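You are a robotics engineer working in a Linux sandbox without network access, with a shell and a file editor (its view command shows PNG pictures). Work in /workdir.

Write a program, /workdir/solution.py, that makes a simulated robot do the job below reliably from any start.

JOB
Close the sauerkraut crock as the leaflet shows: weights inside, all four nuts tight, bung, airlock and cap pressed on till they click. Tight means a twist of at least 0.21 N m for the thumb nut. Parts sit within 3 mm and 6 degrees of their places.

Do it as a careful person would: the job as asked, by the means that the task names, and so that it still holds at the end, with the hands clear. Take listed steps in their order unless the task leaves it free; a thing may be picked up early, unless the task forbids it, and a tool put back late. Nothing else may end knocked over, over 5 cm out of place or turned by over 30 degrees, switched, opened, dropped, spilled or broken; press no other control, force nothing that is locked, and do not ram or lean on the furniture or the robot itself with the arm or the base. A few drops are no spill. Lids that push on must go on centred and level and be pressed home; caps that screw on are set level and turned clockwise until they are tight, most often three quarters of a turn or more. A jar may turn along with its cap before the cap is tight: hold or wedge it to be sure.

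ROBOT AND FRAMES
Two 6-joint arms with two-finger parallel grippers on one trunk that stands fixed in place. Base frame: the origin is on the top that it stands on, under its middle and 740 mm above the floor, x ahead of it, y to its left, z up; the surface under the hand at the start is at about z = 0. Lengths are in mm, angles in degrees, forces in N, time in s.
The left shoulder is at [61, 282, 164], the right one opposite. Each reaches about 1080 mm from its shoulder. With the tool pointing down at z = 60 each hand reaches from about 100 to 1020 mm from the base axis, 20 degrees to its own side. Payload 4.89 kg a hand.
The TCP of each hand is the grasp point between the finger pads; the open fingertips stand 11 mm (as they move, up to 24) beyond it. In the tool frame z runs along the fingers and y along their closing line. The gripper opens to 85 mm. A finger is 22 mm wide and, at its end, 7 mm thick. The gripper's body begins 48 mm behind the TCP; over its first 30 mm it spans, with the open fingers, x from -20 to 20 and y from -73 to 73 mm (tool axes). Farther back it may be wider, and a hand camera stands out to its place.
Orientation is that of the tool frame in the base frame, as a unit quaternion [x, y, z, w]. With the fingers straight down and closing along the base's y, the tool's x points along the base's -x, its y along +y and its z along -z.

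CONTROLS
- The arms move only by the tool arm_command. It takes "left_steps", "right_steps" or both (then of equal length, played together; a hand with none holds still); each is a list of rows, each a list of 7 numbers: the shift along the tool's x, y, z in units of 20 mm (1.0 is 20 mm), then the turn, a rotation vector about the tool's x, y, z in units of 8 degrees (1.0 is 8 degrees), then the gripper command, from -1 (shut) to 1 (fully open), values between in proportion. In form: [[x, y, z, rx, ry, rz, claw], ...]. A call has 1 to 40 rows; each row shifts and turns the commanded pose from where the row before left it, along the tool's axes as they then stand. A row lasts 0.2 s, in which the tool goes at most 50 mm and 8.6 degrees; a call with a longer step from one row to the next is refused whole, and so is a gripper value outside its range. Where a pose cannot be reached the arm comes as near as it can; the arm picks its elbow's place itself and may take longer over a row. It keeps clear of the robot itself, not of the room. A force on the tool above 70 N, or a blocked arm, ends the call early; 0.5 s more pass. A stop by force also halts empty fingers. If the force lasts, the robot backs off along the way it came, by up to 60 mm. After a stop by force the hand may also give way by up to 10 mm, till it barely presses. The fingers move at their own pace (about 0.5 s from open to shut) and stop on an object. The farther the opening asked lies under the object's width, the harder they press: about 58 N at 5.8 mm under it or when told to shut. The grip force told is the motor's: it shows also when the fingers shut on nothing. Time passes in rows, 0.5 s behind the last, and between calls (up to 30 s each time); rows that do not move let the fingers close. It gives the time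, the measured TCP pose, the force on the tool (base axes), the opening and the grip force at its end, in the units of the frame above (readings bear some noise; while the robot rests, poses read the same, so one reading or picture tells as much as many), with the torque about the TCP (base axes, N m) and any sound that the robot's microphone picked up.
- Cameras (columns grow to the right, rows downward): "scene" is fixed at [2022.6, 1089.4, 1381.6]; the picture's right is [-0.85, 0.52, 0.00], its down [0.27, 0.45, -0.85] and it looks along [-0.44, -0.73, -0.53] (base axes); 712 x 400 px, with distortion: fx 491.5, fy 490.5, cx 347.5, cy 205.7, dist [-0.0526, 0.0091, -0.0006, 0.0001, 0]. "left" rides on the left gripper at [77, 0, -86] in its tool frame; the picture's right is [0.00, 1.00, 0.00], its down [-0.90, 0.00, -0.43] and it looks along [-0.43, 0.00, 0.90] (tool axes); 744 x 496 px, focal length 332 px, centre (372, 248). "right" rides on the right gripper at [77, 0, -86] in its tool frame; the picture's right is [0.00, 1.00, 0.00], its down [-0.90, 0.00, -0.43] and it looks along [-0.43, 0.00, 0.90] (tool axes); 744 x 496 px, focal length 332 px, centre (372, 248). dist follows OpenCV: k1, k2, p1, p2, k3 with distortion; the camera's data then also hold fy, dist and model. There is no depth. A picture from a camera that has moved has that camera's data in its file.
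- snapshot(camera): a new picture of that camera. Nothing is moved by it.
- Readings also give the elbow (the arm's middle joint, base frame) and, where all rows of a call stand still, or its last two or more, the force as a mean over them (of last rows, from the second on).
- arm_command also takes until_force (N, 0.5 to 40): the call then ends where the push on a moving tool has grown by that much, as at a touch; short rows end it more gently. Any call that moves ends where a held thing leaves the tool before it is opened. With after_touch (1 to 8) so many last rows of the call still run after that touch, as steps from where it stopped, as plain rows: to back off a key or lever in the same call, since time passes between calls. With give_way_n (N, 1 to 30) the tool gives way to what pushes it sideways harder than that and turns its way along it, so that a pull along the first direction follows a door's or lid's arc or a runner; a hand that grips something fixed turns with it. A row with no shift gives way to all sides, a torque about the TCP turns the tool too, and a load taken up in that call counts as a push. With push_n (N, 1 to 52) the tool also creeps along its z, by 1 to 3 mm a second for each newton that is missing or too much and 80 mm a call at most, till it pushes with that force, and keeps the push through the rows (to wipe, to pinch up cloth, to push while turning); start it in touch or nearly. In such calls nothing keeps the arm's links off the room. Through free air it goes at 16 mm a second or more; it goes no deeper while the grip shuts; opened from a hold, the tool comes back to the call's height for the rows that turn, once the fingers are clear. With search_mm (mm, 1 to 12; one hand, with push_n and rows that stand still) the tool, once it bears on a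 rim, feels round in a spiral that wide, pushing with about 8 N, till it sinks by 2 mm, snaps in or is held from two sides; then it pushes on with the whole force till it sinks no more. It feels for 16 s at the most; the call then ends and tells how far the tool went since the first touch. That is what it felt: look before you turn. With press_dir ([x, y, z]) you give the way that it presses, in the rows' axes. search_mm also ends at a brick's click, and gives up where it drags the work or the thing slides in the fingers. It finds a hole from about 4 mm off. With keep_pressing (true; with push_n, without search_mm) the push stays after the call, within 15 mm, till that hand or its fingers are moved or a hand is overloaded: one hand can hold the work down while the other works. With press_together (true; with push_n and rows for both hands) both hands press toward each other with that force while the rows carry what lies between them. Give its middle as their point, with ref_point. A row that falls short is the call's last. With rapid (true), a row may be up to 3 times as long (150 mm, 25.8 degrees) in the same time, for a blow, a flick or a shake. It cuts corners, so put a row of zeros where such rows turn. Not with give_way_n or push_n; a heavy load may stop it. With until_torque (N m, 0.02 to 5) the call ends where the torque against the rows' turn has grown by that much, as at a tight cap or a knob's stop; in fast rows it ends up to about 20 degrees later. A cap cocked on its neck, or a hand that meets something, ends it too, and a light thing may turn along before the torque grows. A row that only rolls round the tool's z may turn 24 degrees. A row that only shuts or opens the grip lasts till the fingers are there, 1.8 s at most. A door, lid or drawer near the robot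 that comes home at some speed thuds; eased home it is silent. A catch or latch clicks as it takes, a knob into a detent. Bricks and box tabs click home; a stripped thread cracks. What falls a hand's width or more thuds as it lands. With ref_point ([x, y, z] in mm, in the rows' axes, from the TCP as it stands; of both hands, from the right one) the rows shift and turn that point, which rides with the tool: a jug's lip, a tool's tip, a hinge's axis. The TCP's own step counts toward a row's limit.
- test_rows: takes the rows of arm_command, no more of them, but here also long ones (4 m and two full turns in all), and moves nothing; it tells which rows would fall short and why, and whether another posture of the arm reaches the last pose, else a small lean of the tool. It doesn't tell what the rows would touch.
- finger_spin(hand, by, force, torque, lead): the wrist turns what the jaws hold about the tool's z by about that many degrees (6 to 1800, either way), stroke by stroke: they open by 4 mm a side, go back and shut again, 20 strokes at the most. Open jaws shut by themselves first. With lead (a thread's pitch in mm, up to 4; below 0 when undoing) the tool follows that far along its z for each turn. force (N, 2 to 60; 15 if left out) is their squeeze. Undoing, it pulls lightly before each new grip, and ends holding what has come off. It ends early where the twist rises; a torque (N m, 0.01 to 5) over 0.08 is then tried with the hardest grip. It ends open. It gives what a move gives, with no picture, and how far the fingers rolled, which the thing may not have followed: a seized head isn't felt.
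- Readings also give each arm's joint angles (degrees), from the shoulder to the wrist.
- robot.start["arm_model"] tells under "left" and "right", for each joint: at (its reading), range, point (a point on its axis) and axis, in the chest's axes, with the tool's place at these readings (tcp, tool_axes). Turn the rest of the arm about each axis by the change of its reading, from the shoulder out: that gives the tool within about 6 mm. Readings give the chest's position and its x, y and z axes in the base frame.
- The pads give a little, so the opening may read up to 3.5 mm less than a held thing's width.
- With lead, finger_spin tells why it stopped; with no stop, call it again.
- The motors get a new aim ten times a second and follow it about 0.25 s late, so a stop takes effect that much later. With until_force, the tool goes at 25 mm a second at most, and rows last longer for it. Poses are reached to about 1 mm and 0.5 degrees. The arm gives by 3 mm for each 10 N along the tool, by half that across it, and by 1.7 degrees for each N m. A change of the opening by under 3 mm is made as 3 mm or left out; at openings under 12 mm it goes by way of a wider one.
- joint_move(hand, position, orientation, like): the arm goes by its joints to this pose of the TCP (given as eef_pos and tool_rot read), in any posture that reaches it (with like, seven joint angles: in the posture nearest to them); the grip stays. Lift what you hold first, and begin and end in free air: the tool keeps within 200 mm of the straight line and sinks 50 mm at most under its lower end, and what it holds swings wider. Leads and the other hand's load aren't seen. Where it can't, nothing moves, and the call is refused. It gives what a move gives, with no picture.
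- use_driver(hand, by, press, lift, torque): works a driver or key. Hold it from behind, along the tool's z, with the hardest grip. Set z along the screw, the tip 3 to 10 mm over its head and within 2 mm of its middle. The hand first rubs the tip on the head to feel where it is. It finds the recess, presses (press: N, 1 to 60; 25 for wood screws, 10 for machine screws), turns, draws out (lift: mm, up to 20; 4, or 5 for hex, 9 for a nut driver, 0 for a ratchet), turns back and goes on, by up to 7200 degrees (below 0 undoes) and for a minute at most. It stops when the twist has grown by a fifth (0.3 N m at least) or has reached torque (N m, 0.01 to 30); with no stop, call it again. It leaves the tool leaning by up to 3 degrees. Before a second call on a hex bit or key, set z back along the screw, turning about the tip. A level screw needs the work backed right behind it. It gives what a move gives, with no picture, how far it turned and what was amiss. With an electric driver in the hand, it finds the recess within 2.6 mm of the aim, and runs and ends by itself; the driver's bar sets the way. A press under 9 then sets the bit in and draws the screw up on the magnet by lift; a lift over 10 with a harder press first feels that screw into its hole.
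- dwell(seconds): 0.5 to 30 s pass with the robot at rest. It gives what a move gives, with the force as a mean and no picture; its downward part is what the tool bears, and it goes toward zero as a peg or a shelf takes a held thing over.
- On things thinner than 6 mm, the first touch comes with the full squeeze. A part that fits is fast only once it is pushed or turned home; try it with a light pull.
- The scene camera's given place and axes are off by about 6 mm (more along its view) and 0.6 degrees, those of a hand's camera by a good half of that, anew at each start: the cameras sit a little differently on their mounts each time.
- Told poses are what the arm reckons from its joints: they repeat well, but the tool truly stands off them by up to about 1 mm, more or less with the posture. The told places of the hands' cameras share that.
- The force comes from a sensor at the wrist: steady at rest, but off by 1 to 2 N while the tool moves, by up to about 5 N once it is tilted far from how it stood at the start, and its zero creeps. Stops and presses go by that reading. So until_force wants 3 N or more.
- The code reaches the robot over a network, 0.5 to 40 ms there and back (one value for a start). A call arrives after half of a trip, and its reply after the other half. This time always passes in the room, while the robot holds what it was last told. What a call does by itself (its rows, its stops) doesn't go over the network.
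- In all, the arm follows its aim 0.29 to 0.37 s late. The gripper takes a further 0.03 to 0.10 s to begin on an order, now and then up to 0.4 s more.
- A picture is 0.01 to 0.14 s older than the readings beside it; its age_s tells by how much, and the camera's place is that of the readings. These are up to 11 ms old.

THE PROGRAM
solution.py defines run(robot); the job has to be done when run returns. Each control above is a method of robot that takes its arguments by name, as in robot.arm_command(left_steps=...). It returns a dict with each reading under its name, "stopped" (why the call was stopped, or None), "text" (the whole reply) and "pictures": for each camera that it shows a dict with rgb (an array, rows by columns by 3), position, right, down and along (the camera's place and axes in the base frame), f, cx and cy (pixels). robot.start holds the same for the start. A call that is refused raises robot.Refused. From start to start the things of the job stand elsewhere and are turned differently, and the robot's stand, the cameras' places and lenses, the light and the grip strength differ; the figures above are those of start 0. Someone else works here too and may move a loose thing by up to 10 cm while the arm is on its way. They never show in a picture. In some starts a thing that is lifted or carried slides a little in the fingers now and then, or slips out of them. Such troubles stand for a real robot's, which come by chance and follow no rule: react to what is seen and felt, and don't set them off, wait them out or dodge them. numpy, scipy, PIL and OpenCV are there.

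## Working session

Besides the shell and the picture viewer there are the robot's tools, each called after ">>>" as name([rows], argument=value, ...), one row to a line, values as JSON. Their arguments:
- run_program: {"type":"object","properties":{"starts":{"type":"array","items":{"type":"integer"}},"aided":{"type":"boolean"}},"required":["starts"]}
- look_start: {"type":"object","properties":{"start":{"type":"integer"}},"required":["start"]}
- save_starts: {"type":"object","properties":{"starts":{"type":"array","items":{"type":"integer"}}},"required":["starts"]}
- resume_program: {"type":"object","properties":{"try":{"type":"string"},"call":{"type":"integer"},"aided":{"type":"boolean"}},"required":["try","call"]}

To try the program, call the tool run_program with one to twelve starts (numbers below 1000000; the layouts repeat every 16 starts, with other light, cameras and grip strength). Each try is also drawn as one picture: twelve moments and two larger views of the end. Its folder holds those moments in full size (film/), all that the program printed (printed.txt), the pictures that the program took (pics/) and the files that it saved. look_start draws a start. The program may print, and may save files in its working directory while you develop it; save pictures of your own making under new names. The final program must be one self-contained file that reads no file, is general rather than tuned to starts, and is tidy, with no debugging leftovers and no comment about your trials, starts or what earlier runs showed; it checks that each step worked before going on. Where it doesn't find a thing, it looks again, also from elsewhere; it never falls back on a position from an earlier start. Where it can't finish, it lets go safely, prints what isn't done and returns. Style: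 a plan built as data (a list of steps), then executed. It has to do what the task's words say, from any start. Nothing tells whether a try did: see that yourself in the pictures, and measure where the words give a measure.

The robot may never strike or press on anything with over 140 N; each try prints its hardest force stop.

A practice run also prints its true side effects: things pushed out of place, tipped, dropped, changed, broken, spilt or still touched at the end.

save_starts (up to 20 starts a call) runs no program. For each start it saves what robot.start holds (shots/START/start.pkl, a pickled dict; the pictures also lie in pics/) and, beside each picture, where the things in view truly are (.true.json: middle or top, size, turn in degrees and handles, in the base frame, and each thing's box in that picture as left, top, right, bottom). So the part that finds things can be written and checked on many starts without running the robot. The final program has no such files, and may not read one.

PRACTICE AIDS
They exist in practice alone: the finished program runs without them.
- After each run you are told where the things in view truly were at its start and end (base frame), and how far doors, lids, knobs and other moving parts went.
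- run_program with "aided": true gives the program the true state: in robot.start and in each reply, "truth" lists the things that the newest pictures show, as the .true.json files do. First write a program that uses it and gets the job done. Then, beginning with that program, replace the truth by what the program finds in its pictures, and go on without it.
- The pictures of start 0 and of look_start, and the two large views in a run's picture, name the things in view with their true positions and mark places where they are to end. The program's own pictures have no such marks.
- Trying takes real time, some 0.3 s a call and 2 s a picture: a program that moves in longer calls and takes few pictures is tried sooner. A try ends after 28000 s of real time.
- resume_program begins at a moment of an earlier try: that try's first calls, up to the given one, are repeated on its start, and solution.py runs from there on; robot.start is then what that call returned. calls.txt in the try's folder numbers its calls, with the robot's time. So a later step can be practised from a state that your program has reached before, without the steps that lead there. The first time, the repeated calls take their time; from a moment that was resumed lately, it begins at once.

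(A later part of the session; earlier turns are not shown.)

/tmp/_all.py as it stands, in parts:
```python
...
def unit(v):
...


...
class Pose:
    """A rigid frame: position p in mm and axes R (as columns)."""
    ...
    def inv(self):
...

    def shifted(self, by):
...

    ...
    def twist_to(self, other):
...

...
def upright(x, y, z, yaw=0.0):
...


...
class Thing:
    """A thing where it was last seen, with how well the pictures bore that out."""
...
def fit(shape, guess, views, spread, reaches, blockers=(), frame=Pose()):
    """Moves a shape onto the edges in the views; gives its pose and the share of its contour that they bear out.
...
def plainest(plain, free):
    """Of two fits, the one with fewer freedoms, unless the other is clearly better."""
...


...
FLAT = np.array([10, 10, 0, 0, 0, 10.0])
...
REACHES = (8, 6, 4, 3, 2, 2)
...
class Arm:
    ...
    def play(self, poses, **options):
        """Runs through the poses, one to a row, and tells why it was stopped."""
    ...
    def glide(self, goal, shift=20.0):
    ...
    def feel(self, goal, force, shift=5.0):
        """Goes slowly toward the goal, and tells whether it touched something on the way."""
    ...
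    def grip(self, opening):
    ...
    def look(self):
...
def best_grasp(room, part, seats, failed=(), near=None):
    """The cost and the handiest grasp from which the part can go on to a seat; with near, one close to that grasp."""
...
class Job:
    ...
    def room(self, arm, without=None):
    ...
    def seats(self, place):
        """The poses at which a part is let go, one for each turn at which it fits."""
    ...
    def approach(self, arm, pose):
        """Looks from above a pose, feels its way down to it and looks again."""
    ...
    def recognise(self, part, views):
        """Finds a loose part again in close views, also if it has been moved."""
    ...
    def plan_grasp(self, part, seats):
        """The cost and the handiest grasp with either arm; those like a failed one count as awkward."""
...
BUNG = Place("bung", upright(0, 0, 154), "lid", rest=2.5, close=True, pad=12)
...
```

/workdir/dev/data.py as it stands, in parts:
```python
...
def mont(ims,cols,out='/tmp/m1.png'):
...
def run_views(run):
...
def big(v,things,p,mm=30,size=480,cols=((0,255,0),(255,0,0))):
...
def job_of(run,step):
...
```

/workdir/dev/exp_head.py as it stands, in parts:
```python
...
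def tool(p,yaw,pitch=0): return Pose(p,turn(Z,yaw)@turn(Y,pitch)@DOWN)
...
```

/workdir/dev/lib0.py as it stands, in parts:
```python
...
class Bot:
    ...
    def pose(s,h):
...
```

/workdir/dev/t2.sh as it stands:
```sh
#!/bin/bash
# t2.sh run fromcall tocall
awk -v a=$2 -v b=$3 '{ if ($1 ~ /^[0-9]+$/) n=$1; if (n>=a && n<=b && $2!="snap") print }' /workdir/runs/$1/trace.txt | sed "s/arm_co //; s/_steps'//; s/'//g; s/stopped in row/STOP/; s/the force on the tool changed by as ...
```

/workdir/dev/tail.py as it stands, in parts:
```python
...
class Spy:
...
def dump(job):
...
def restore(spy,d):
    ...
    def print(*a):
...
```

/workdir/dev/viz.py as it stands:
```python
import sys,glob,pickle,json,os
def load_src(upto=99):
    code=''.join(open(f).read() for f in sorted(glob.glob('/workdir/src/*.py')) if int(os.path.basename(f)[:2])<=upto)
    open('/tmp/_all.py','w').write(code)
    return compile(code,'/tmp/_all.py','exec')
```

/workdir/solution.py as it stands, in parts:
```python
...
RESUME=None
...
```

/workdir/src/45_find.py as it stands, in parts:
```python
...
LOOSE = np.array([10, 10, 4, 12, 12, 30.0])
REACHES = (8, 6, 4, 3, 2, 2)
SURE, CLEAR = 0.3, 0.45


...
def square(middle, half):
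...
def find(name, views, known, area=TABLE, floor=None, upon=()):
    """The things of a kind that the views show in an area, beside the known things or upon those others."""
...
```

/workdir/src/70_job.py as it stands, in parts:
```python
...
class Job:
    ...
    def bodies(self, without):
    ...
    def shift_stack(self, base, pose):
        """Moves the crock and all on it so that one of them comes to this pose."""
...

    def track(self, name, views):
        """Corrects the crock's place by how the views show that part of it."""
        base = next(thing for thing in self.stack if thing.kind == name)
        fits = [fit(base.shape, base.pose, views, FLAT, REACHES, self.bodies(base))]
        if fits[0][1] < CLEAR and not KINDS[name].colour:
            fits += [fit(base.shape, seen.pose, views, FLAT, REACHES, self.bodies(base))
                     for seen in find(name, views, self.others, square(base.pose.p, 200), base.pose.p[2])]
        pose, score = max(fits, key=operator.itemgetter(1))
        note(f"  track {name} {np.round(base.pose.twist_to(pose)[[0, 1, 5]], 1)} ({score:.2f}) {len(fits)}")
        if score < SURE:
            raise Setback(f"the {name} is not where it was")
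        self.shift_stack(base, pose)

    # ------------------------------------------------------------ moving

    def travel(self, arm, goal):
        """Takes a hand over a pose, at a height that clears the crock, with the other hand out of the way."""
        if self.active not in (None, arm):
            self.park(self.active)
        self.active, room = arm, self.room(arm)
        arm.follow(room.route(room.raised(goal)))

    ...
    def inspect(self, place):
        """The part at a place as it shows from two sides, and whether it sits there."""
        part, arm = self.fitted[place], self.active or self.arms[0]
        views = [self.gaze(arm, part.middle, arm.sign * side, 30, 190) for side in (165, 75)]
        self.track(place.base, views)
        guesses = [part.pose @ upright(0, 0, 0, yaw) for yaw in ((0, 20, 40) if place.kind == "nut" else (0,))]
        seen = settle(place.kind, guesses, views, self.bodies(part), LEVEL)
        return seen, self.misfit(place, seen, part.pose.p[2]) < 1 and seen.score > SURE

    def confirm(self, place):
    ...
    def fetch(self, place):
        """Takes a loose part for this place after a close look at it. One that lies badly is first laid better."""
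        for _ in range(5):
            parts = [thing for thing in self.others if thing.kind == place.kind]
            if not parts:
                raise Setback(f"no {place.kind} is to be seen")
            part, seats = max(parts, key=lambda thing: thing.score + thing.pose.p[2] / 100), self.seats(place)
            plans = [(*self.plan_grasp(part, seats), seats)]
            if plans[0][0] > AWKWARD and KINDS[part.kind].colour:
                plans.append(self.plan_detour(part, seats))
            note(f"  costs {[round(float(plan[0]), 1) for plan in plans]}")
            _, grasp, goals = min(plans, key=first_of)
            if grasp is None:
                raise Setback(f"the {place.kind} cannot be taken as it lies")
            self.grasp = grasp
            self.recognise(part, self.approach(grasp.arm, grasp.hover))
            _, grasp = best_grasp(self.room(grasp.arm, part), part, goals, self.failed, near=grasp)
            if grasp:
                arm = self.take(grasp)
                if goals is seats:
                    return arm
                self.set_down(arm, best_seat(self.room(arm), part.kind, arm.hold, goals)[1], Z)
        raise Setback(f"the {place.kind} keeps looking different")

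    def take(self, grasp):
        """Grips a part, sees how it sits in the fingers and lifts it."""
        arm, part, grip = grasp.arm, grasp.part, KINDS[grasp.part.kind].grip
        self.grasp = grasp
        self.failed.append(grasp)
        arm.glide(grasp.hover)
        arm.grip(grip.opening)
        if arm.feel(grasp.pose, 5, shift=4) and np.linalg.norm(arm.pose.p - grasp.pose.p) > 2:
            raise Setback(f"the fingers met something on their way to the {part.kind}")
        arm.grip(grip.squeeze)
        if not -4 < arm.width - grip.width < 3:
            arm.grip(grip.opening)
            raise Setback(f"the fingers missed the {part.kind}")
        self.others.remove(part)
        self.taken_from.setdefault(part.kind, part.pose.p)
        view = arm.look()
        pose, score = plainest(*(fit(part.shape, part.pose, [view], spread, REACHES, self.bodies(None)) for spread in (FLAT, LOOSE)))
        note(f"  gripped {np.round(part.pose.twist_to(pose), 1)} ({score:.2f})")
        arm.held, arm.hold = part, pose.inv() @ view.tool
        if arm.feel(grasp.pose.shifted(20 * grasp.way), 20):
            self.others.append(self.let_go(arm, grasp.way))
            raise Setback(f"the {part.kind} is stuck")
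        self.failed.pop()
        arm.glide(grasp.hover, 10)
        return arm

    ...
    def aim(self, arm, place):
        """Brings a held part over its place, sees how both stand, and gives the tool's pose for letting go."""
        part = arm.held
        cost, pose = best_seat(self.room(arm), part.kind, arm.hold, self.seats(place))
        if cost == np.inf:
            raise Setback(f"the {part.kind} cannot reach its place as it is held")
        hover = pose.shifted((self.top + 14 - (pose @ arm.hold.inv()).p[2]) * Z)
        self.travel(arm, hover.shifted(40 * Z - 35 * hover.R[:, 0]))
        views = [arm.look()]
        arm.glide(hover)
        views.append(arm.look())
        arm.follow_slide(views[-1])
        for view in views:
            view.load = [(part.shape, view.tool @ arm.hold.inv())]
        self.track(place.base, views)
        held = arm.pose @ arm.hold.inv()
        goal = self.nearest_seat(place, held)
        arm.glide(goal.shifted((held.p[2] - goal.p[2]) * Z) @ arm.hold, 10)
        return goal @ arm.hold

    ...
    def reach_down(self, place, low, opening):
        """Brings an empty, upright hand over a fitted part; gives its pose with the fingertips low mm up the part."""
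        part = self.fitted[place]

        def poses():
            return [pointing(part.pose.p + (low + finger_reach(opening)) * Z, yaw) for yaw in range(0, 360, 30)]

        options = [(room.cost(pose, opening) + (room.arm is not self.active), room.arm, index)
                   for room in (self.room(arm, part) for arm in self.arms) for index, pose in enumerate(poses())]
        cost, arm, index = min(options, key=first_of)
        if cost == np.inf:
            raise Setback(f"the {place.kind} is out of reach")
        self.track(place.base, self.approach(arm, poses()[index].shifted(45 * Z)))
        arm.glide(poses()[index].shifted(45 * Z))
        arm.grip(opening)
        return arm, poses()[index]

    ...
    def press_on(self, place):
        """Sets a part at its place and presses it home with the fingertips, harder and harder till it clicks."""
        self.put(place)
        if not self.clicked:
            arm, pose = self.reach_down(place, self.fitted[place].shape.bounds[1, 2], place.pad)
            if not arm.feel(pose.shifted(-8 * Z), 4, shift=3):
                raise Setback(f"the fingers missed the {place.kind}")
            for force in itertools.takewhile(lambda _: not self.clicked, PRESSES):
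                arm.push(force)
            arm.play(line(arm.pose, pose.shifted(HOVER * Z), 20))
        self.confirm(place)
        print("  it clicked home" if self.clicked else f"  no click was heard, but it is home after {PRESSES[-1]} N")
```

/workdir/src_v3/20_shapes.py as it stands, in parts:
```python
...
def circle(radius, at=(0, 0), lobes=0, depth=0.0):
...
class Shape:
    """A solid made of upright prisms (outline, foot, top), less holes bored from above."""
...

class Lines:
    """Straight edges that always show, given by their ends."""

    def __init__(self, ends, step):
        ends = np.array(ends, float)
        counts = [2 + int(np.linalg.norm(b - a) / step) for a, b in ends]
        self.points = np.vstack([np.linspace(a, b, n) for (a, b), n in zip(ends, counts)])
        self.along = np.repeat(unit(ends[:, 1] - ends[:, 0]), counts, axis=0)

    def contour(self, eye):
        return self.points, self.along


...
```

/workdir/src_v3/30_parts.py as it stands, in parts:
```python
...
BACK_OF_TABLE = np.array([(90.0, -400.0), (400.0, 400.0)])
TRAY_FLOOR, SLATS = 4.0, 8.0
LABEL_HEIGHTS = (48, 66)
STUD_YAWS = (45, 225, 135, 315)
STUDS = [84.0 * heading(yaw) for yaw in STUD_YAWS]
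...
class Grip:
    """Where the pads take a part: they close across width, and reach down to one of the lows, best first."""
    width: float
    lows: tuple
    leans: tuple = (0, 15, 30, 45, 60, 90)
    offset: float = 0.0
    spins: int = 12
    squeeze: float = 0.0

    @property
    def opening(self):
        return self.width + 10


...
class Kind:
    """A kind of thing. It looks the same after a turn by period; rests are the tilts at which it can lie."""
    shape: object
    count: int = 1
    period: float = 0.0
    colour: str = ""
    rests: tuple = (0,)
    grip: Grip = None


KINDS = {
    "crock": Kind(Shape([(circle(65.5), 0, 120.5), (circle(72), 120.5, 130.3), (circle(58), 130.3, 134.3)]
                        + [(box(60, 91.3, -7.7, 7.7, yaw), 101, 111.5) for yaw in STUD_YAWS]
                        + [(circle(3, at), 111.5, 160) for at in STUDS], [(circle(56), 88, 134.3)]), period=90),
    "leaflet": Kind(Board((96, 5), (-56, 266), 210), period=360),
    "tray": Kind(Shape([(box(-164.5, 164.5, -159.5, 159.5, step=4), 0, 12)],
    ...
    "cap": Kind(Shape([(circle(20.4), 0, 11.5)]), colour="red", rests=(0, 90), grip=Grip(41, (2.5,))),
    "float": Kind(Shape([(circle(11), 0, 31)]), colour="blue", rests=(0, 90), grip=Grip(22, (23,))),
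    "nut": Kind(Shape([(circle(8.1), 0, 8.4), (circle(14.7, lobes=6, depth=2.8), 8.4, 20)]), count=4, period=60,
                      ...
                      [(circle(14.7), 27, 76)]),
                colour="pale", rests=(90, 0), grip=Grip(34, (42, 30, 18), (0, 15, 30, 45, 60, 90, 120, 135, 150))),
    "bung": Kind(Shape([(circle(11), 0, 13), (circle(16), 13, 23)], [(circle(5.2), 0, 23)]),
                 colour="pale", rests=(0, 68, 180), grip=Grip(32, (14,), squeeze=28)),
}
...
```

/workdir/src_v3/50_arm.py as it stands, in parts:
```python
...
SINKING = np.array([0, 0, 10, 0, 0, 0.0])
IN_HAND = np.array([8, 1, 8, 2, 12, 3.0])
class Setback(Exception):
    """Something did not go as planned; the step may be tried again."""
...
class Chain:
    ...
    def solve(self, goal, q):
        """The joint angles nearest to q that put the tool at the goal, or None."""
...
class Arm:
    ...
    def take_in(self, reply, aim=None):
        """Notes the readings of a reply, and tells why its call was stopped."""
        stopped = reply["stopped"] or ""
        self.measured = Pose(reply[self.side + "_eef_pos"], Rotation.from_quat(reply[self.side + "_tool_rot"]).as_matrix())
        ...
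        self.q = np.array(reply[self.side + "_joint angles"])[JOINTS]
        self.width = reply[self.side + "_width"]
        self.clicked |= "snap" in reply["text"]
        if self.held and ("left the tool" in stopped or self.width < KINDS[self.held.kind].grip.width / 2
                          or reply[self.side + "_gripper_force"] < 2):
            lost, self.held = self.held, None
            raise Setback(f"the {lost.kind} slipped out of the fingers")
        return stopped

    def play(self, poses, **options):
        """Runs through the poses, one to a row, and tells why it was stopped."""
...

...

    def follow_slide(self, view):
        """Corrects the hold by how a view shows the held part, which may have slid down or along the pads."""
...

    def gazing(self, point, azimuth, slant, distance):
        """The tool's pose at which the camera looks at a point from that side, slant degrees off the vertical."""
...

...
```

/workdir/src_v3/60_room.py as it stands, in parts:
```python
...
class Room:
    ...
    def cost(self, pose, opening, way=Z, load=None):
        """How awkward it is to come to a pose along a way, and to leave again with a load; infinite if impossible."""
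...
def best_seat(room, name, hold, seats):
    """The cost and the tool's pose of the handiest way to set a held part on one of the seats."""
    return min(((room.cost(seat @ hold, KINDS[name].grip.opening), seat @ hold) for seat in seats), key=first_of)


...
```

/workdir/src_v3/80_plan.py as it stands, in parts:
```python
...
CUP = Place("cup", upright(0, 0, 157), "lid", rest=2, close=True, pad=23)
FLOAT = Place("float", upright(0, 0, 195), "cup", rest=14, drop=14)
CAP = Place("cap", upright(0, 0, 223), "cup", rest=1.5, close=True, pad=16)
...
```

```bash
cd /workdir; cat > dev/x_squeeze.py <<'E'

def run(robot):
    global print,note
    S=pickle.load(open(RESUME[0],'rb')); n,d=S[RESUME[1]]
    spy=Spy(robot,n); job=restore(spy,d)
    def note(a): spy.f.write('>> '+a+'\n')
    part=[t for t in job.others if t.kind=='bung'][0]; seats=job.seats(BUNG)
    _,g=job.plan_grasp(part,seats); arm=g.arm
    job.recognise(part,job.approach(arm,g.hover))
    _,g=best_grasp(job.room(arm,part),part,seats,near=g)
    arm.glide(g.hover); arm.grip(42); arm.feel(g.pose,5,shift=4)
    for sq in (28,28,26,24,20,0,28,24):
        note(f'squeeze {sq}')
        arm.grip(sq); arm.play([arm.pose]*3); v=arm.look()
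        note(str(fit(part.shape,part.pose,[v],FLAT,REACHES)[1]))
        arm.feel(g.pose.shifted(15*Z),20); arm.feel(g.pose,4,shift=3); arm.grip(42)
    pickle.dump(spy.views,open('views.pkl','wb'))
E
python3 dev/build.py resume=021_start33:11 extra=dev/x_squeeze.py
```

```text
resume at call 384
1713 lines
```

>>> resume_program(try="021_start33", call=384, aided=true)

```text
start 33: the program ran to its end; ended at 1376 s after 57 calls; force stops 0; side effects: none; picture: runs/022_start33/film.png
truly, at the start (base frame, mm): kraut crock middle [600.0, 63.0, 81.0], turned 62.0 degrees; stoneware weight middle [455.0, -104.0, 22.0], turned 5.0 degrees; stoneware weight middle [640.0, -316.0, 22.0], turned 87.0 degrees; crock gasket middle [484.0, -290.0, 16.0], turned 87.0 degrees; crock lid middle [626.0, -150.0, 19.0], turned 87.0 degrees; airlock float middle [548.0, 349.0, 20.0], turned -5.0 degrees; thumb nut middle [404.0, 78.0, 10.0], turned -10.0 degrees; thumb nut middle [641.0, 310.0, 14.0], turned 106.0 degrees; thumb nut middle [549.0, 220.0, 14.0], turned -24.0 degrees; thumb nut middle [489.0, 383.0, 14.0], turned 50.0 degrees; rubber bung middle [451.0, 227.0, 16.0], turned -135.0 degrees; airlock cup middle [401.0, 425.0, 42.0], turned -106.0 degrees; airlock cap middle [641.0, 395.0, 10.0], turned 89.0 degrees; airlock tray middle [551.0, 356.0, 13.0], turned 89.0 degrees; crock leaflet middle [200.0, -53.0, 133.0], turned 102.0 degrees; lid tray middle [557.0, -222.0, 6.0], turned 87.0 degrees
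truly, at the end (base frame, mm): kraut crock middle [593.0, 70.0, 81.0], turned 58.0 degrees; crock gasket middle [592.0, 70.0, 133.0], turned 103.0 degrees; crock lid middle [594.0, 69.0, 152.0], turned 58.0 degrees; airlock float middle [548.0, 349.0, 20.0], turned -5.0 degrees; thumb nut middle [511.0, 51.0, 159.0], turned -16.0 degrees; thumb nut middle [575.0, 152.0, 159.0], turned 14.0 degrees; thumb nut middle [612.0, -12.0, 159.0], turned -145.0 degrees; thumb nut middle [675.0, 88.0, 159.0], turned -14.0 degrees; rubber bung middle [451.0, 226.0, 16.0], turned -134.0 degrees; airlock cup middle [400.0, 425.0, 42.0], turned -106.0 degrees; airlock cap middle [641.0, 395.0, 10.0], turned 90.0 degrees; airlock tray middle [551.0, 355.0, 13.0], turned 90.0 degrees; crock leaflet middle [200.0, -53.0, 133.0], turned 102.0 degrees
```

```bash
cd /workdir; dev/t2.sh 022_start33 384 500 140 | grep -v "T \(thumb\|crock\|kraut\|airlock\|lid\)"
```

```text
387 {left: 11} p=[450.4,228.3,203.2] w=85.2 g=0.0 [0.8,0.8,0.6] 
389 {left: 19,uf: 8} p=[450.5,228.1,112.7] w=85.2 g=0.0 [0.8,1.3,1.0] 
>>   recognised [450.3 227.1   4. ] tilt 0 (0.86)
391 {left: 1} p=[450.3,227.0,111.6] w=85.2 g=0.1 [0.9,1.6,0.9] 
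392 {left: 1} p=[450.3,227.0,111.6] w=42.4 g=0.0 [0.6,1.3,0.9] 
393 {left: 18,uf: 5} p=[450.4,227.2,41.2] w=42.4 g=0.0 [0.8,1.2,0.8] 
>> squeeze 28
394 {left: 1} p=[450.5,227.2,41.1] w=29.2 g=16.3 [0.6,1.1,1.0] STOP 1 (left hand): the held thing left the tool
395 {left: 3} p=[450.6,227.1,40.9] w=29.6 g=7.7 [0.5,1.5,1.6] STOP 3 (left hand): the held thing left the tool
>> 0.4254603506582304
397 {left: 4,uf: 20} p=[450.8,227.1,54.9] w=28.4 g=0.0 [0.8,1.3,0.6] STOP 4 (left hand): the held thing left the tool
398 {left: 5,uf: 4} p=[450.5,227.1,50.0] w=28.4 g=0.1 [0.7,1.5,0.7] STOP 4 (left hand): touch
399 {left: 1} p=[450.5,227.1,49.9] w=42.4 g=0.0 [1.1,1.1,0.6] 
>> squeeze 28
400 {left: 1} p=[450.6,227.1,50.1] w=28.4 g=0.7 [0.7,1.5,1.4] 
401 {left: 3} p=[450.6,227.1,50.1] w=28.4 g=0.4 [0.7,1.4,1.5] 
>> 0.6798106357475806
403 {left: 2,uf: 20} p=[450.2,227.3,56.7] w=28.4 g=0.2 [0.3,1.3,0.7] 
404 {left: 6,uf: 4} p=[449.7,227.3,49.8] w=28.4 g=0.5 [0.6,1.3,1.5] STOP 5 (left hand): touch
405 {left: 1} p=[449.6,227.3,49.8] w=42.4 g=0.0 [0.6,1.3,1.4] 
>> squeeze 26
406 {left: 1} p=[449.6,227.3,50.1] w=26.4 g=0.3 [0.2,1.1,2.3] 
407 {left: 3} p=[449.6,227.3,50.0] w=26.4 g=0.2 [0.8,1.3,1.8] 
>> 0.6523383948541196
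409 {left: 2,uf: 20} p=[450.7,227.3,56.4] w=26.4 g=0.1 [0.9,1.1,0.7] 
410 {left: 5,uf: 4} p=[450.8,226.5,49.6] w=26.4 g=0.1 [0.8,1.2,1.1] STOP 4 (left hand): touch
411 {left: 1} p=[450.8,226.5,49.7] w=42.4 g=0.0 [0.5,1.1,0.7] 
>> squeeze 24
412 {left: 1} p=[450.3,226.7,50.4] w=24.4 g=0.0 [0.8,0.9,0.9] 
413 {left: 3} p=[450.4,226.7,50.4] w=24.4 g=0.1 [0.6,1.1,0.8] 
>> 0.6482203349203854
415 {left: 2,uf: 20} p=[450.1,226.8,56.3] w=24.4 g=0.0 [0.5,1.9,0.6] 
416 {left: 5,uf: 4} p=[450.2,227.3,49.9] w=24.4 g=0.2 [0.2,1.4,2.0] STOP 4 (left hand): touch
417 {left: 1} p=[450.2,227.3,49.9] w=42.4 g=0.1 [0.7,1.4,1.1] 
>> squeeze 20
418 {left: 1} p=[450.6,227.1,50.5] w=20.4 g=0.2 [0.7,1.4,1.1] 
419 {left: 3} p=[450.6,227.1,50.6] w=20.4 g=0.1 [0.4,1.6,1.4] 
>> 0.6327933315621336
421 {left: 2,uf: 20} p=[450.7,227.0,56.1] w=20.4 g=0.1 [0.7,1.3,0.4] 
422 {left: 5,uf: 4} p=[449.6,227.5,50.4] w=20.4 g=0.1 [0.5,1.3,1.3] STOP 4 (left hand): touch
423 {left: 1} p=[449.6,227.5,50.3] w=42.4 g=0.0 [0.3,1.2,1.2] 
>> squeeze 0
424 {left: 1} p=[449.8,227.6,50.6] w=0.0 g=51.7 [0.5,1.2,0.9] 
425 {left: 3} p=[449.8,227.6,50.6] w=0.0 g=51.4 [0.8,1.3,1.2] 
>> 0.5940178154863061
427 {left: 2,uf: 20} p=[451.2,227.3,56.1] w=0.0 g=50.4 [0.6,1.0,0.7] 
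428 {left: 5,uf: 4} p=[450.3,226.4,50.1] w=0.0 g=51.3 [0.1,1.3,1.0] STOP 4 (left hand): touch
429 {left: 1} p=[450.3,226.4,50.1] w=42.4 g=0.1 [0.6,1.2,0.7] 
>> squeeze 28
430 {left: 1} p=[450.3,226.4,50.1] w=27.6 g=0.1 [0.6,1.3,0.8] 
431 {left: 3} p=[450.3,226.4,50.1] w=27.6 g=0.1 [0.5,1.1,0.8] 
>> 0.6663381559994495
433 {left: 2,uf: 20} p=[450.5,227.6,56.6] w=27.6 g=0.1 [0.5,1.3,0.5] 
434 {left: 6,uf: 4} p=[449.8,227.0,49.9] w=27.6 g=0.0 [0.7,1.1,1.0] STOP 4 (left hand): touch
435 {left: 1} p=[449.8,227.0,49.8] w=42.4 g=0.0 [0.7,0.8,0.5] 
>> squeeze 24
436 {left: 1} p=[449.9,227.0,50.1] w=23.6 g=0.3 [0.6,1.4,1.7] 
437 {left: 3} p=[449.9,227.2,50.3] w=23.6 g=0.4 [0.9,1.3,2.1] 
>> 0.614853457316061
439 {left: 2,uf: 20} p=[449.8,227.2,56.9] w=23.6 g=0.0 [0.7,1.0,0.3] 
440 {left: 6,uf: 4} p=[450.1,227.1,50.0] w=23.6 g=0.1 [0.8,1.4,1.3] STOP 4 (left hand): touch
441 {left: 1} p=[450.1,227.1,49.9] w=42.4 g=0.1 [0.5,1.0,0.9] 
```

```bash
cd /workdir; python3 - <<'E'
p='dev/x_squeeze.py'; s=open(p).read()
s=s[:s.index("    arm.glide(g.hover)")]+'''    arm.glide(g.hover); arm.grip(42)
    for sq in (24,28,26,20,0,24):
        arm.feel(g.pose,5,shift=4)
        note(f'squeeze {sq}')
        arm.grip(sq); arm.play([arm.pose]*3); v=arm.look()
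        note(str(fit(part.shape,part.pose,[v],FLAT,REACHES)[1]))
        arm.feel(g.pose.shifted(15*Z),20); arm.feel(g.pose,4,shift=3); arm.grip(42)
    pickle.dump(spy.views,open('views.pkl','wb'))
'''
open(p,'w').write(s)
E
python3 dev/build.py resume=021_start33:11 extra=dev/x_squeeze.py
```

```text
resume at call 384
1714 lines
```

>>> resume_program(try="021_start33", call=384, aided=true)

```text
start 33: the simulator could not run this start; take another
```

```bash
cd /workdir; dev/t2.sh 023_start33 392 500 140 | grep -v "T \(thumb\|crock\|kraut\|airlock\|lid\)"
```

```text
awk: fatal: cannot open file `/workdir/runs/023_start33/trace.txt' for reading: No such file or directory
```

```bash
cd /workdir; ls -d runs/02[2-9]*; ls runs/023* 2>/dev/null; python3 dev/build.py resume=021_start44:11 extra=dev/x_squeeze.py
```

```text
runs/022_start33
resume at call 391
1714 lines
```

>>> resume_program(try="021_start44", call=391, aided=true)

```text
start 44: the program ran to its end; ended at 1372 s after 50 calls; force stops 0; side effects: none; picture: runs/024_start44/film.png
truly, at the start (base frame, mm): kraut crock middle [567.0, 60.0, 81.0], turned 30.0 degrees; stoneware weight middle [460.0, -152.0, 22.0], turned 127.0 degrees; stoneware weight middle [652.0, -349.0, 22.0], turned 88.0 degrees; crock gasket middle [495.0, -326.0, 16.0], turned 88.0 degrees; crock lid middle [634.0, -183.0, 19.0], turned 88.0 degrees; airlock float middle [435.0, 336.0, 20.0], turned 66.0 degrees; thumb nut middle [482.0, 263.0, 14.0], turned -135.0 degrees; thumb nut middle [640.0, 310.0, 14.0], turned 107.0 degrees; thumb nut middle [408.0, -9.0, 10.0], turned 4.0 degrees; thumb nut middle [426.0, 277.0, 14.0], turned 59.0 degrees; rubber bung middle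 [376.0, 277.0, 12.0], turned -95.0 degrees; airlock cup middle [444.0, 381.0, 21.0], turned -165.0 degrees; airlock cap middle [640.0, 395.0, 10.0], turned 90.0 degrees; airlock tray middle [550.0, 355.0, 13.0], turned 90.0 degrees; lid tray middle [567.0, -256.0, 6.0], turned 88.0 degrees; crock leaflet middle [171.0, 55.0, 133.0], turned 88.0 degrees
truly, at the end (base frame, mm): kraut crock middle [565.0, 61.0, 81.0], turned 30.0 degrees; crock gasket middle [564.0, 61.0, 133.0], turned 142.0 degrees; crock lid middle [565.0, 61.0, 152.0], turned 120.0 degrees; airlock float middle [435.0, 336.0, 20.0], turned 67.0 degrees; thumb nut middle [543.0, -20.0, 159.0], turned -156.0 degrees; thumb nut middle [484.0, 83.0, 159.0], turned 61.0 degrees; thumb nut middle [587.0, 142.0, 159.0], turned -17.0 degrees; thumb nut middle [646.0, 38.0, 159.0], turned 16.0 degrees; rubber bung middle [375.0, 277.0, 12.0], turned -101.0 degrees; airlock cup middle [444.0, 384.0, 21.0], turned 99.0 degrees; airlock cap middle [640.0, 395.0, 10.0], turned 90.0 degrees; airlock tray middle [550.0, 355.0, 13.0], turned 90.0 degrees; crock leaflet middle [167.0, 5.0, 133.0], turned 87.0 degrees
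```

```bash
cd /workdir; d=$(ls -d runs/02[3-9]* | tail -1); echo $d; dev/t2.sh $(basename $d) 396 500 140 | grep -v "T \(thumb\|crock\|kraut\|airlock\|lid\)"
```

```text
runs/024_start44
396 {left: 20,uf: 8} p=[375.2,277.4,106.9] w=85.3 g=0.1 [0.3,0.8,0.2] 
>>   recognised [375.2 277.2   0. ] tilt 0 (0.85)
398 {left: 1} p=[375.4,277.5,107.0] w=85.3 g=0.1 [0.6,0.7,0.3] 
399 {left: 1} p=[375.4,277.4,107.0] w=42.4 g=0.0 [0.8,0.8,0.2] 
400 {left: 18,uf: 5} p=[375.8,277.8,36.5] w=42.4 g=0.0 [0.1,0.8,0.7] 
>> squeeze 24
401 {left: 1} p=[375.6,277.9,36.9] w=26.5 g=15.7 [-0.3,1.0,0.8] 
402 {left: 3} p=[375.6,277.8,36.9] w=26.5 g=16.0 [0.0,0.7,0.4] 
>> 0.4260807152989704
404 {left: 4,uf: 20} p=[374.9,276.9,52.4] w=26.5 g=16.2 [0.2,0.7,0.1] 
      T rubber bung [375.0,276.0,27.0] yaw -95.0 tilt 0 z [16.0,39.0]
405 {left: 5,uf: 4} p=[375.7,277.4,37.1] w=26.5 g=16.5 [0.4,0.6,1.1] 
406 {left: 1} p=[375.7,277.4,37.0] w=41.6 g=0.0 [0.7,0.9,0.8] 
407 {left: 1,uf: 5} p=[375.7,277.4,37.1] w=41.6 g=0.0 [0.8,0.4,0.5] 
>> squeeze 28
408 {left: 1} p=[375.4,277.3,38.0] w=29.2 g=5.8 [0.4,1.0,0.6] 
409 {left: 3} p=[375.5,277.3,38.0] w=29.2 g=6.3 [0.6,1.1,0.5] 
>> 0.5099353787142475
411 {left: 3,uf: 20} p=[374.8,277.4,52.0] w=29.2 g=5.8 [0.6,0.8,-0.3] 
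      T rubber bung [375.0,277.0,25.0] yaw -96.0 tilt 1 z [14.0,37.0]
412 {left: 5,uf: 4} p=[375.4,277.3,38.3] w=29.2 g=6.2 [0.6,1.5,0.5] STOP 5 (left hand): touch
413 {left: 1} p=[375.4,277.3,38.3] w=42.0 g=0.0 [0.7,0.7,0.3] 
414 {left: 1,uf: 5} p=[375.7,277.4,37.0] w=42.0 g=0.1 [0.8,0.9,0.5] 
>> squeeze 26
415 {left: 1} p=[375.7,277.4,37.2] w=27.9 g=10.5 [0.8,0.7,1.0] 
416 {left: 3} p=[375.7,277.4,37.2] w=27.9 g=10.2 [1.0,1.1,1.0] 
>> 0.4291290706969663
418 {left: 4,uf: 20} p=[374.9,276.4,52.6] w=27.9 g=10.1 [0.3,1.7,0.6] 
419 {left: 6,uf: 4} p=[374.8,277.0,37.6] w=27.9 g=9.5 [0.4,0.7,0.7] 
420 {left: 1} p=[374.8,277.0,37.6] w=42.4 g=0.0 [0.4,0.7,0.8] 
421 {left: 1,uf: 5} p=[375.1,277.8,37.5] w=42.4 g=0.1 [0.5,0.3,0.6] 
>> squeeze 20
422 {left: 1} p=[375.0,277.8,38.0] w=23.9 g=30.0 [-0.6,0.6,3.6] 
423 {left: 3} p=[375.0,277.8,38.0] w=23.9 g=30.5 [-0.7,0.6,3.5] 
>> 0.32181034024310295
425 {left: 3,uf: 20} p=[375.2,276.5,51.5] w=23.9 g=30.2 [1.3,1.0,-0.1] 
426 {left: 5,uf: 4} p=[374.9,277.8,37.7] w=23.9 g=29.6 [0.8,0.5,1.8] 
427 {left: 1} p=[375.8,277.5,37.7] w=42.0 g=0.0 [0.3,0.6,0.9] 
428 {left: 1,uf: 5} p=[374.6,276.7,37.8] w=42.0 g=0.1 [0.6,1.0,0.4] 
>> squeeze 0
429 {left: 1} p=[375.2,277.1,38.6] w=21.2 g=54.7 [-0.6,1.1,3.4] 
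430 {left: 3} p=[375.2,277.1,38.6] w=21.2 g=54.3 [-0.4,1.3,3.2] 
>> 0.3613364929013929
432 {left: 3,uf: 20} p=[374.9,276.9,50.8] w=21.2 g=54.7 [0.4,0.8,-0.4] 
433 {left: 5,uf: 4} p=[375.3,277.5,38.6] w=21.2 g=54.5 [1.5,0.9,0.5] STOP 5 (left hand): touch
434 {left: 1} p=[375.3,277.5,38.6] w=42.0 g=0.1 [1.0,0.5,0.2] 
435 {left: 1,uf: 5} p=[375.4,277.4,37.5] w=42.0 g=0.0 [0.6,0.6,-0.2] 
>> squeeze 24
436 {left: 1} p=[375.4,277.4,38.0] w=26.0 g=16.5 [0.1,1.1,1.0] 
437 {left: 3} p=[375.4,277.4,38.0] w=26.0 g=17.1 [0.6,1.2,0.6] 
>> 0.44377295403348466
439 {left: 3,uf: 20} p=[374.7,276.9,52.2] w=26.0 g=17.4 [0.4,1.1,0.2] 
440 {left: 5,uf: 4} p=[375.2,277.2,37.9] w=26.0 g=17.4 [0.2,0.9,0.5] STOP 5 (left hand): touch
441 {left: 1} p=[375.2,277.2,37.8] w=42.4 g=0.0 [0.5,1.1,0.5] 
```

```bash
cd /workdir; cat > dev/t_sq.py <<'E'
import sys; sys.path.insert(0,'/workdir/dev')
from data import *
V=run_views('024_start44'); ims=[]
for n in sorted(V)[-6:]:
    v=V[n](); t=Thing('bung',upright(375.3,277.3,0)); t.pose,s=fit(t.shape,t.pose,[v],FLAT,REACHES); print(v.width,s,v.tool.inv()(t.pose.p))
    ims.append(big(v,[t],t.middle,32,480))
mont(ims,3)
E
export OMP_NUM_THREADS=1; python3 dev/t_sq.py
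```

```text
26.5 0.4266833077970008 [-0.3  0.9 37. ]
29.2 0.5051760082915605 [-0.5  0.1 38.4]
27.9 0.42547883073841863 [-0.8 -0.2 37.7]
23.9 0.3108410812651905 [-0.7 -0.  38.2]
21.2 0.36325614534649564 [-0.5  1.8 38.9]
26.0 0.4354387126262282 [-0.5  1.  38.3]
```

View /tmp/m1.png

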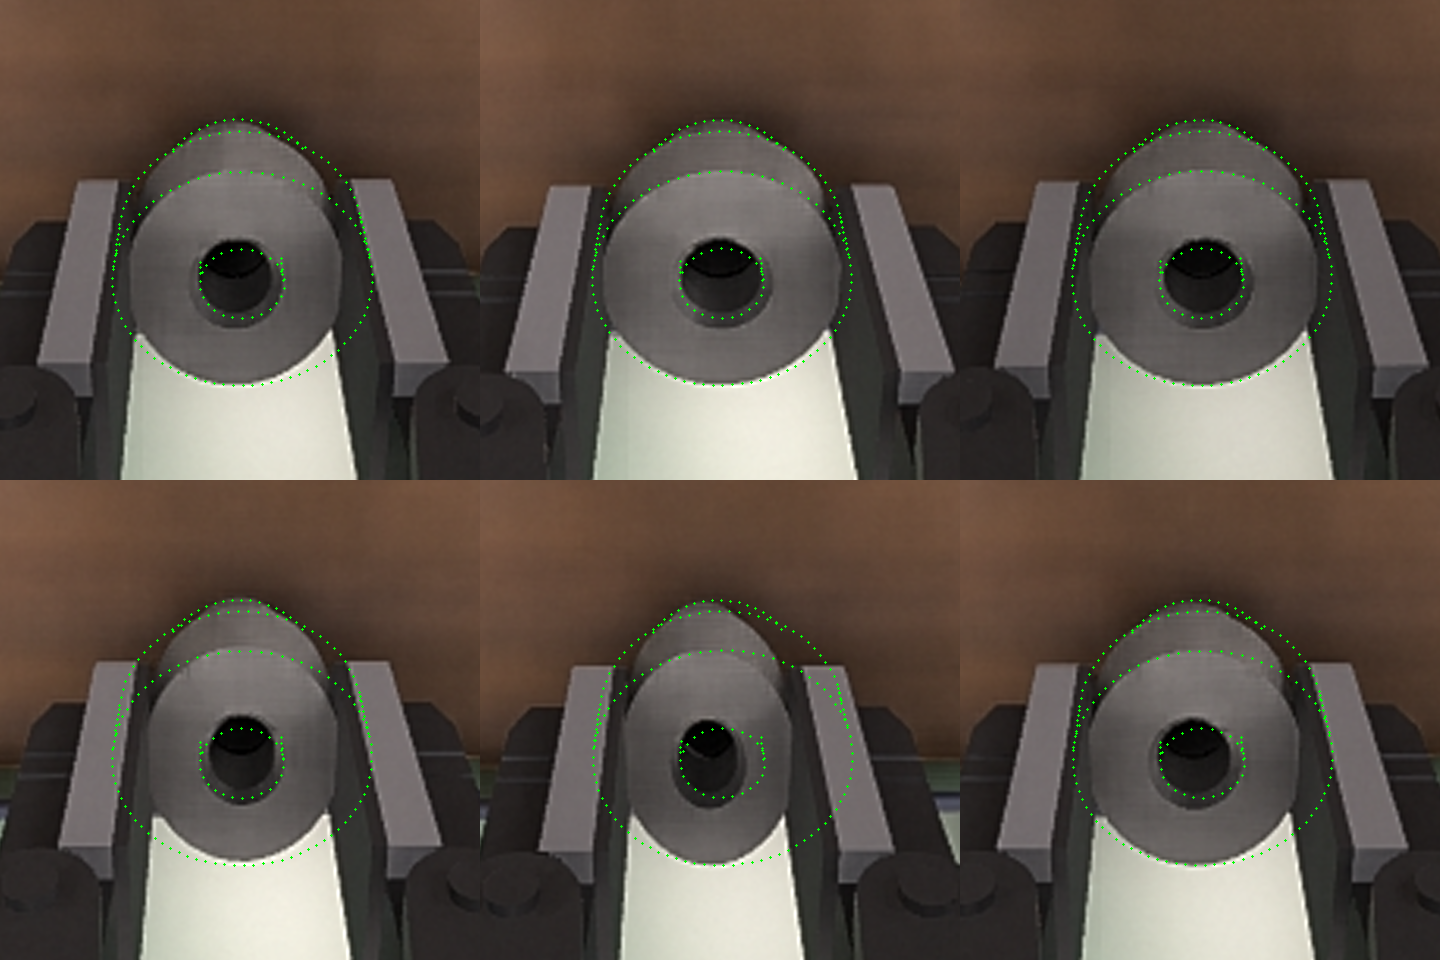

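```bash
cd /workdir; cp -r src src_v4; python3 - <<'E'
def sub(p,old,new):
    s=open(p).read(); assert s.count(old)==1,(p,old,s.count(old)); open(p,'w').write(s.replace(old,new))
sub('src/20_shapes.py','''class Lines:
''','''class Squashed:
    """The edges of a soft shape that is pressed to a share of its width along one direction."""

    def __init__(self, shape, across, share):
        self.shape, self.scale = shape, np.eye(3) - (1 - share) * np.outer(across, across)

    def contour(self, eye):
        points, along = self.shape.contour(np.linalg.solve(self.scale, eye))
        return points @ self.scale, unit(along @ self.scale)


class Lines:
''')
P='src/30_parts.py'
sub(P,'''"""Where the pads take a part: they close across width, and reach down to one of the lows, best first."""''',
'''"""Where the pads take a part: they close across width, and reach down to one of the lows, best first.

    On a soft part they close no further than squeeze.
    """''')
sub(P,'Shape([(circle(11), 0, 31)])','Shape([(circle(10.9), 0, 31.4)])')
sub(P,'squeeze=28','squeeze=25')
sub(P,'''    grip: Grip = None

''','''    grip: Grip = None

    @property
    def sure(self):
        """The score from which a close view bears a pose out; solid parts with a colour show best."""
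        return CLEAR if self.colour and not self.translucent else SURE

''')
sub(P,'''    colour: str = ""
''','''    colour: str = ""
    translucent: bool = False
''')
sub(P,'''colour="pale", rests=(90, 0), grip=Grip(34, (42, 30, 18), (0, 15, 30, 45, 60, 90, 120, 135, 150))),''',
'''colour="pale", translucent=True, rests=(90, 0),
                grip=Grip(34, (42, 30, 18), (0, 15, 30, 45, 60, 90, 120, 135, 150))),''')
sub(P,'''TRAY_FLOOR, SLATS = 4.0, 8.0
''','''TRAY_FLOOR, SLATS = 4.0, 8.0
SURE, CLEAR = 0.3, 0.42
''')
sub('src/45_find.py','SURE, CLEAR = 0.3, 0.45\n','')
A='src/50_arm.py'
sub(A,'''        self.width = reply[self.side + "_width"]
''','''        self.width, self.pinch = reply[self.side + "_width"], reply[self.side + "_gripper_force"]
''')
sub(A,'''        if self.held and ("left the tool" in stopped or self.width < KINDS[self.held.kind].grip.width / 2
                          or reply[self.side + "_gripper_force"] < 2):
''','''        if self.held and ("left the tool" in stopped or not self.grips(self.held)):
''')
sub(A,'''    def play(self, poses, **options):''','''    def grips(self, part):
        """Whether the fingers press on something about as wide as this part."""
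        return self.pinch > 2 and self.width > 0.65 * KINDS[part.kind].grip.width

    def play(self, poses, **options):''')
s=open(A).read(); old=s[s.index('    def follow_slide'):s.index('    def gazing')]
sub(A,old,'''    def see_hold(self, view, freedoms, reaches):
        """Corrects the hold by how a view shows the held part, and tells whether it bears that out."""
        kind = KINDS[self.held.kind]
        shape = Squashed(kind.shape, self.hold.R[:, 1], self.width / kind.grip.width) if kind.grip.squeeze else kind.shape
        guess = view.tool @ self.hold.inv()
        pose, score = plainest(*(fit(shape, guess, [view], spread, reaches, frame=frame) for spread, frame in freedoms))
        note(f"  in hand {np.round(guess.twist_to(pose), 1)} ({score:.2f})")
        if score > SURE:
            self.hold = pose.inv() @ view.tool
        return score > kind.sure

''')
sub('src/60_room.py','''    return min(((room.cost(seat @ hold, KINDS[name].grip.opening), seat @ hold) for seat in seats), key=first_of)''',
'''    opening = KINDS[name].grip.opening
    return min(((room.cost(seat.shifted(3 * Z) @ hold, opening), seat @ hold) for seat in seats), key=first_of)''')
sub('src/80_plan.py','rest=14, drop=14','rest=14.5, drop=14.5')
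J='src/70_job.py'
sub(J,'''        arm.follow_slide(views[-1])
''','''        if not arm.see_hold(views[-1], [(SINKING, Pose()), (IN_HAND, arm.pose)], (12, *REACHES)):
            raise Setback(f"the {part.kind} sits badly in the fingers")
''')
sub(J,'''        if not -4 < arm.width - grip.width < 3:
''','''        if not arm.grips(part) or arm.width > grip.width + 3:
''')
sub(J,'''        view = arm.look()
        pose, score = plainest(*(fit(part.shape, part.pose, [view], spread, REACHES, self.bodies(None)) for spread in (FLAT, LOOSE)))
        note(f"  gripped {np.round(part.pose.twist_to(pose), 1)} ({score:.2f})")
        arm.held, arm.hold = part, pose.inv() @ view.tool
''','''        view = arm.look()
        arm.held, arm.hold = part, part.pose.inv() @ view.tool
        arm.see_hold(view, [(FLAT, Pose()), (LOOSE, Pose())], REACHES)
''')
sub(J,'''            self.grasp = grasp
            self.recognise(part, self.approach(grasp.arm, grasp.hover))
''','''            self.failed.append(grasp)
            self.recognise(part, self.approach(grasp.arm, grasp.hover))
            self.failed.pop()
''')
s=open(J).read(); old=s[s.index('    def track('):s.index('    # ------------------------------------------------------------ moving')]
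sub(J,old,'''    def track(self, name, views):
        """Corrects the crock's place by how the views show that part of it; a small one only refines the lid's."""
        base, small = next(thing for thing in self.stack if thing.kind == name), bool(KINDS[name].colour)
        if small:
            self.track("lid", views)
        fits = [fit(base.shape, base.pose, views, FLAT, REACHES, self.bodies(base))]
        if fits[0][1] < CLEAR and not small:
            fits += [fit(base.shape, seen.pose, views, FLAT, REACHES, self.bodies(base))
                     for seen in find(name, views, self.others, square(base.pose.p, 200), base.pose.p[2])]
        pose, score = max(fits, key=operator.itemgetter(1))
        note(f"  track {name} {np.round(base.pose.twist_to(pose)[[0, 1, 5]], 1)} ({score:.2f}) {len(fits)}")
        if score > (CLEAR if small else SURE):
            self.shift_stack(base, pose)
        elif not small:
            raise Setback(f"the {name} is not where it was")

''')
sub(J,"seen.score > SURE\n","seen.score > KINDS[place.kind].sure\n")
sub(J,'''        self.track(place.base, self.approach(arm, poses()[index].shifted(45 * Z)))
''','''        self.track(place.kind if place.pad else place.base, self.approach(arm, poses()[index].shifted(45 * Z)))
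''')
sub(J,'''                raise Setback(f"the fingers missed the {place.kind}")
            for force''','''                raise Setback(f"the fingers missed the {place.kind}")
            note(f"  met it at {arm.measured.p[2] - pose.p[2]:.1f}")
            if arm.measured.p[2] > pose.p[2] + 6:
                del self.fitted[place]
                raise Setback(f"the {place.kind} stands too high to be pressed")
            for force''')
E
grep -n "self.grasp" src/70_job.py; for s in 33 34 35 36 38 39 40 42 43 44 46 47; do echo $s $(grep -B1 "T crock leaflet" runs/021_start$s/trace.txt | grep -v "^--" | awk '/T crock leaflet/{printf "%s%s %s; ", $4,$5,$8} /arm_co/{printf "@%s ", $1}' | cut -c1-330); done
```

```text
41:        self.active, self.errand, self.grasp, self.failed, self.taken_from = None, None, None, [], {}
301:        self.grasp = grasp
431:            self.set_down(arm, self.grasp.pose, self.grasp.way)
33 [200.0,-53.0, 102.0;
34 @6 [208.0,-69.0, 99.0; @27 [202.0,-40.0, 99.0; @574 [207.0,-76.0, 99.0;
35 @6 [206.0,-25.0, 79.0; [219.0,-25.0, 82.0; [224.0,-25.0, 84.0;
36 @6 [194.0,-66.0, 101.0; @27 [188.0,-37.0, 101.0; @687 [194.0,-72.0, 101.0;
38 @1 [184.0,22.0, 87.0; @521 [186.0,23.0, 86.0;
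39 [182.0,40.0, 83.0; [189.0,41.0, 81.0; [199.0,43.0, 78.0;
40 @1 [194.0,27.0, 85.0;
42 [214.0,-18.0, 94.0;
43 [200.0,97.0, 89.0; @28 [196.0,25.0, 89.0; [204.0,26.0, 87.0; [208.0,27.0, 86.0; @556 [208.0,100.0, 86.0;
44 [171.0,55.0, 88.0; @28 [167.0,5.0, 87.0; [170.0,5.0, 87.0; @624 [172.0,62.0, 86.0;
46 @1 [188.0,14.0, 81.0;
47 [204.0,45.0, 87.0;
```

```bash
cd /workdir; cat > dev/t_leaf.py <<'E'
import sys; sys.path.insert(0,'/workdir/dev')
from data import *
import re
for s in (33,34,35,36,38,39,40,42,43,44,46,47):
    run=f'021_start{s}'; out=[]
    for st in (1,2):
        job=job_of(run,st); L=[t for t in job.others if t.kind=='leaflet'][0]; e=L.pose(L.shape.points)
        out.append([round(np.linalg.norm((e-a.chain.points[0])[:,:2],axis=1).min()) for a in job.arms])
    ev=[];n=0;step=0
    for l in open(f'runs/{run}/trace.txt'):
        m=re.match(r'(\d+) ',l); n=int(m[1]) if m else n
        m=re.match(r'==== step (\d+)',l); step=int(m[1]) if m else step
        if 'T crock leaflet' in l: ev.append((step,n))
    print(s,out,ev[1:])
E
export OMP_NUM_THREADS=1; python3 dev/t_leaf.py
```

```text
33 [[280, 201], [280, 201]] []
34 [[299, 183], [267, 206]] [(1, 27), (15, 574)]
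35 [[263, 207], [263, 207]] [(2, 35), (4, 85)]
36 [[294, 184], [263, 200]] [(1, 27), (15, 687)]
38 [[203, 242], [203, 242]] [(13, 521)]
39 [[188, 263], [188, 263]] [(13, 480), (14, 505)]
40 [[202, 251], [202, 251]] []
42 [[248, 222], [248, 222]] []
43 [[144, 319], [203, 248]] [(1, 28), (12, 456), (13, 499), (15, 556)]
44 [[164, 273], [210, 222]] [(1, 28), (12, 485), (15, 624)]
46 [[220, 238], [220, 238]] []
47 [[188, 272], [188, 272]] []
```

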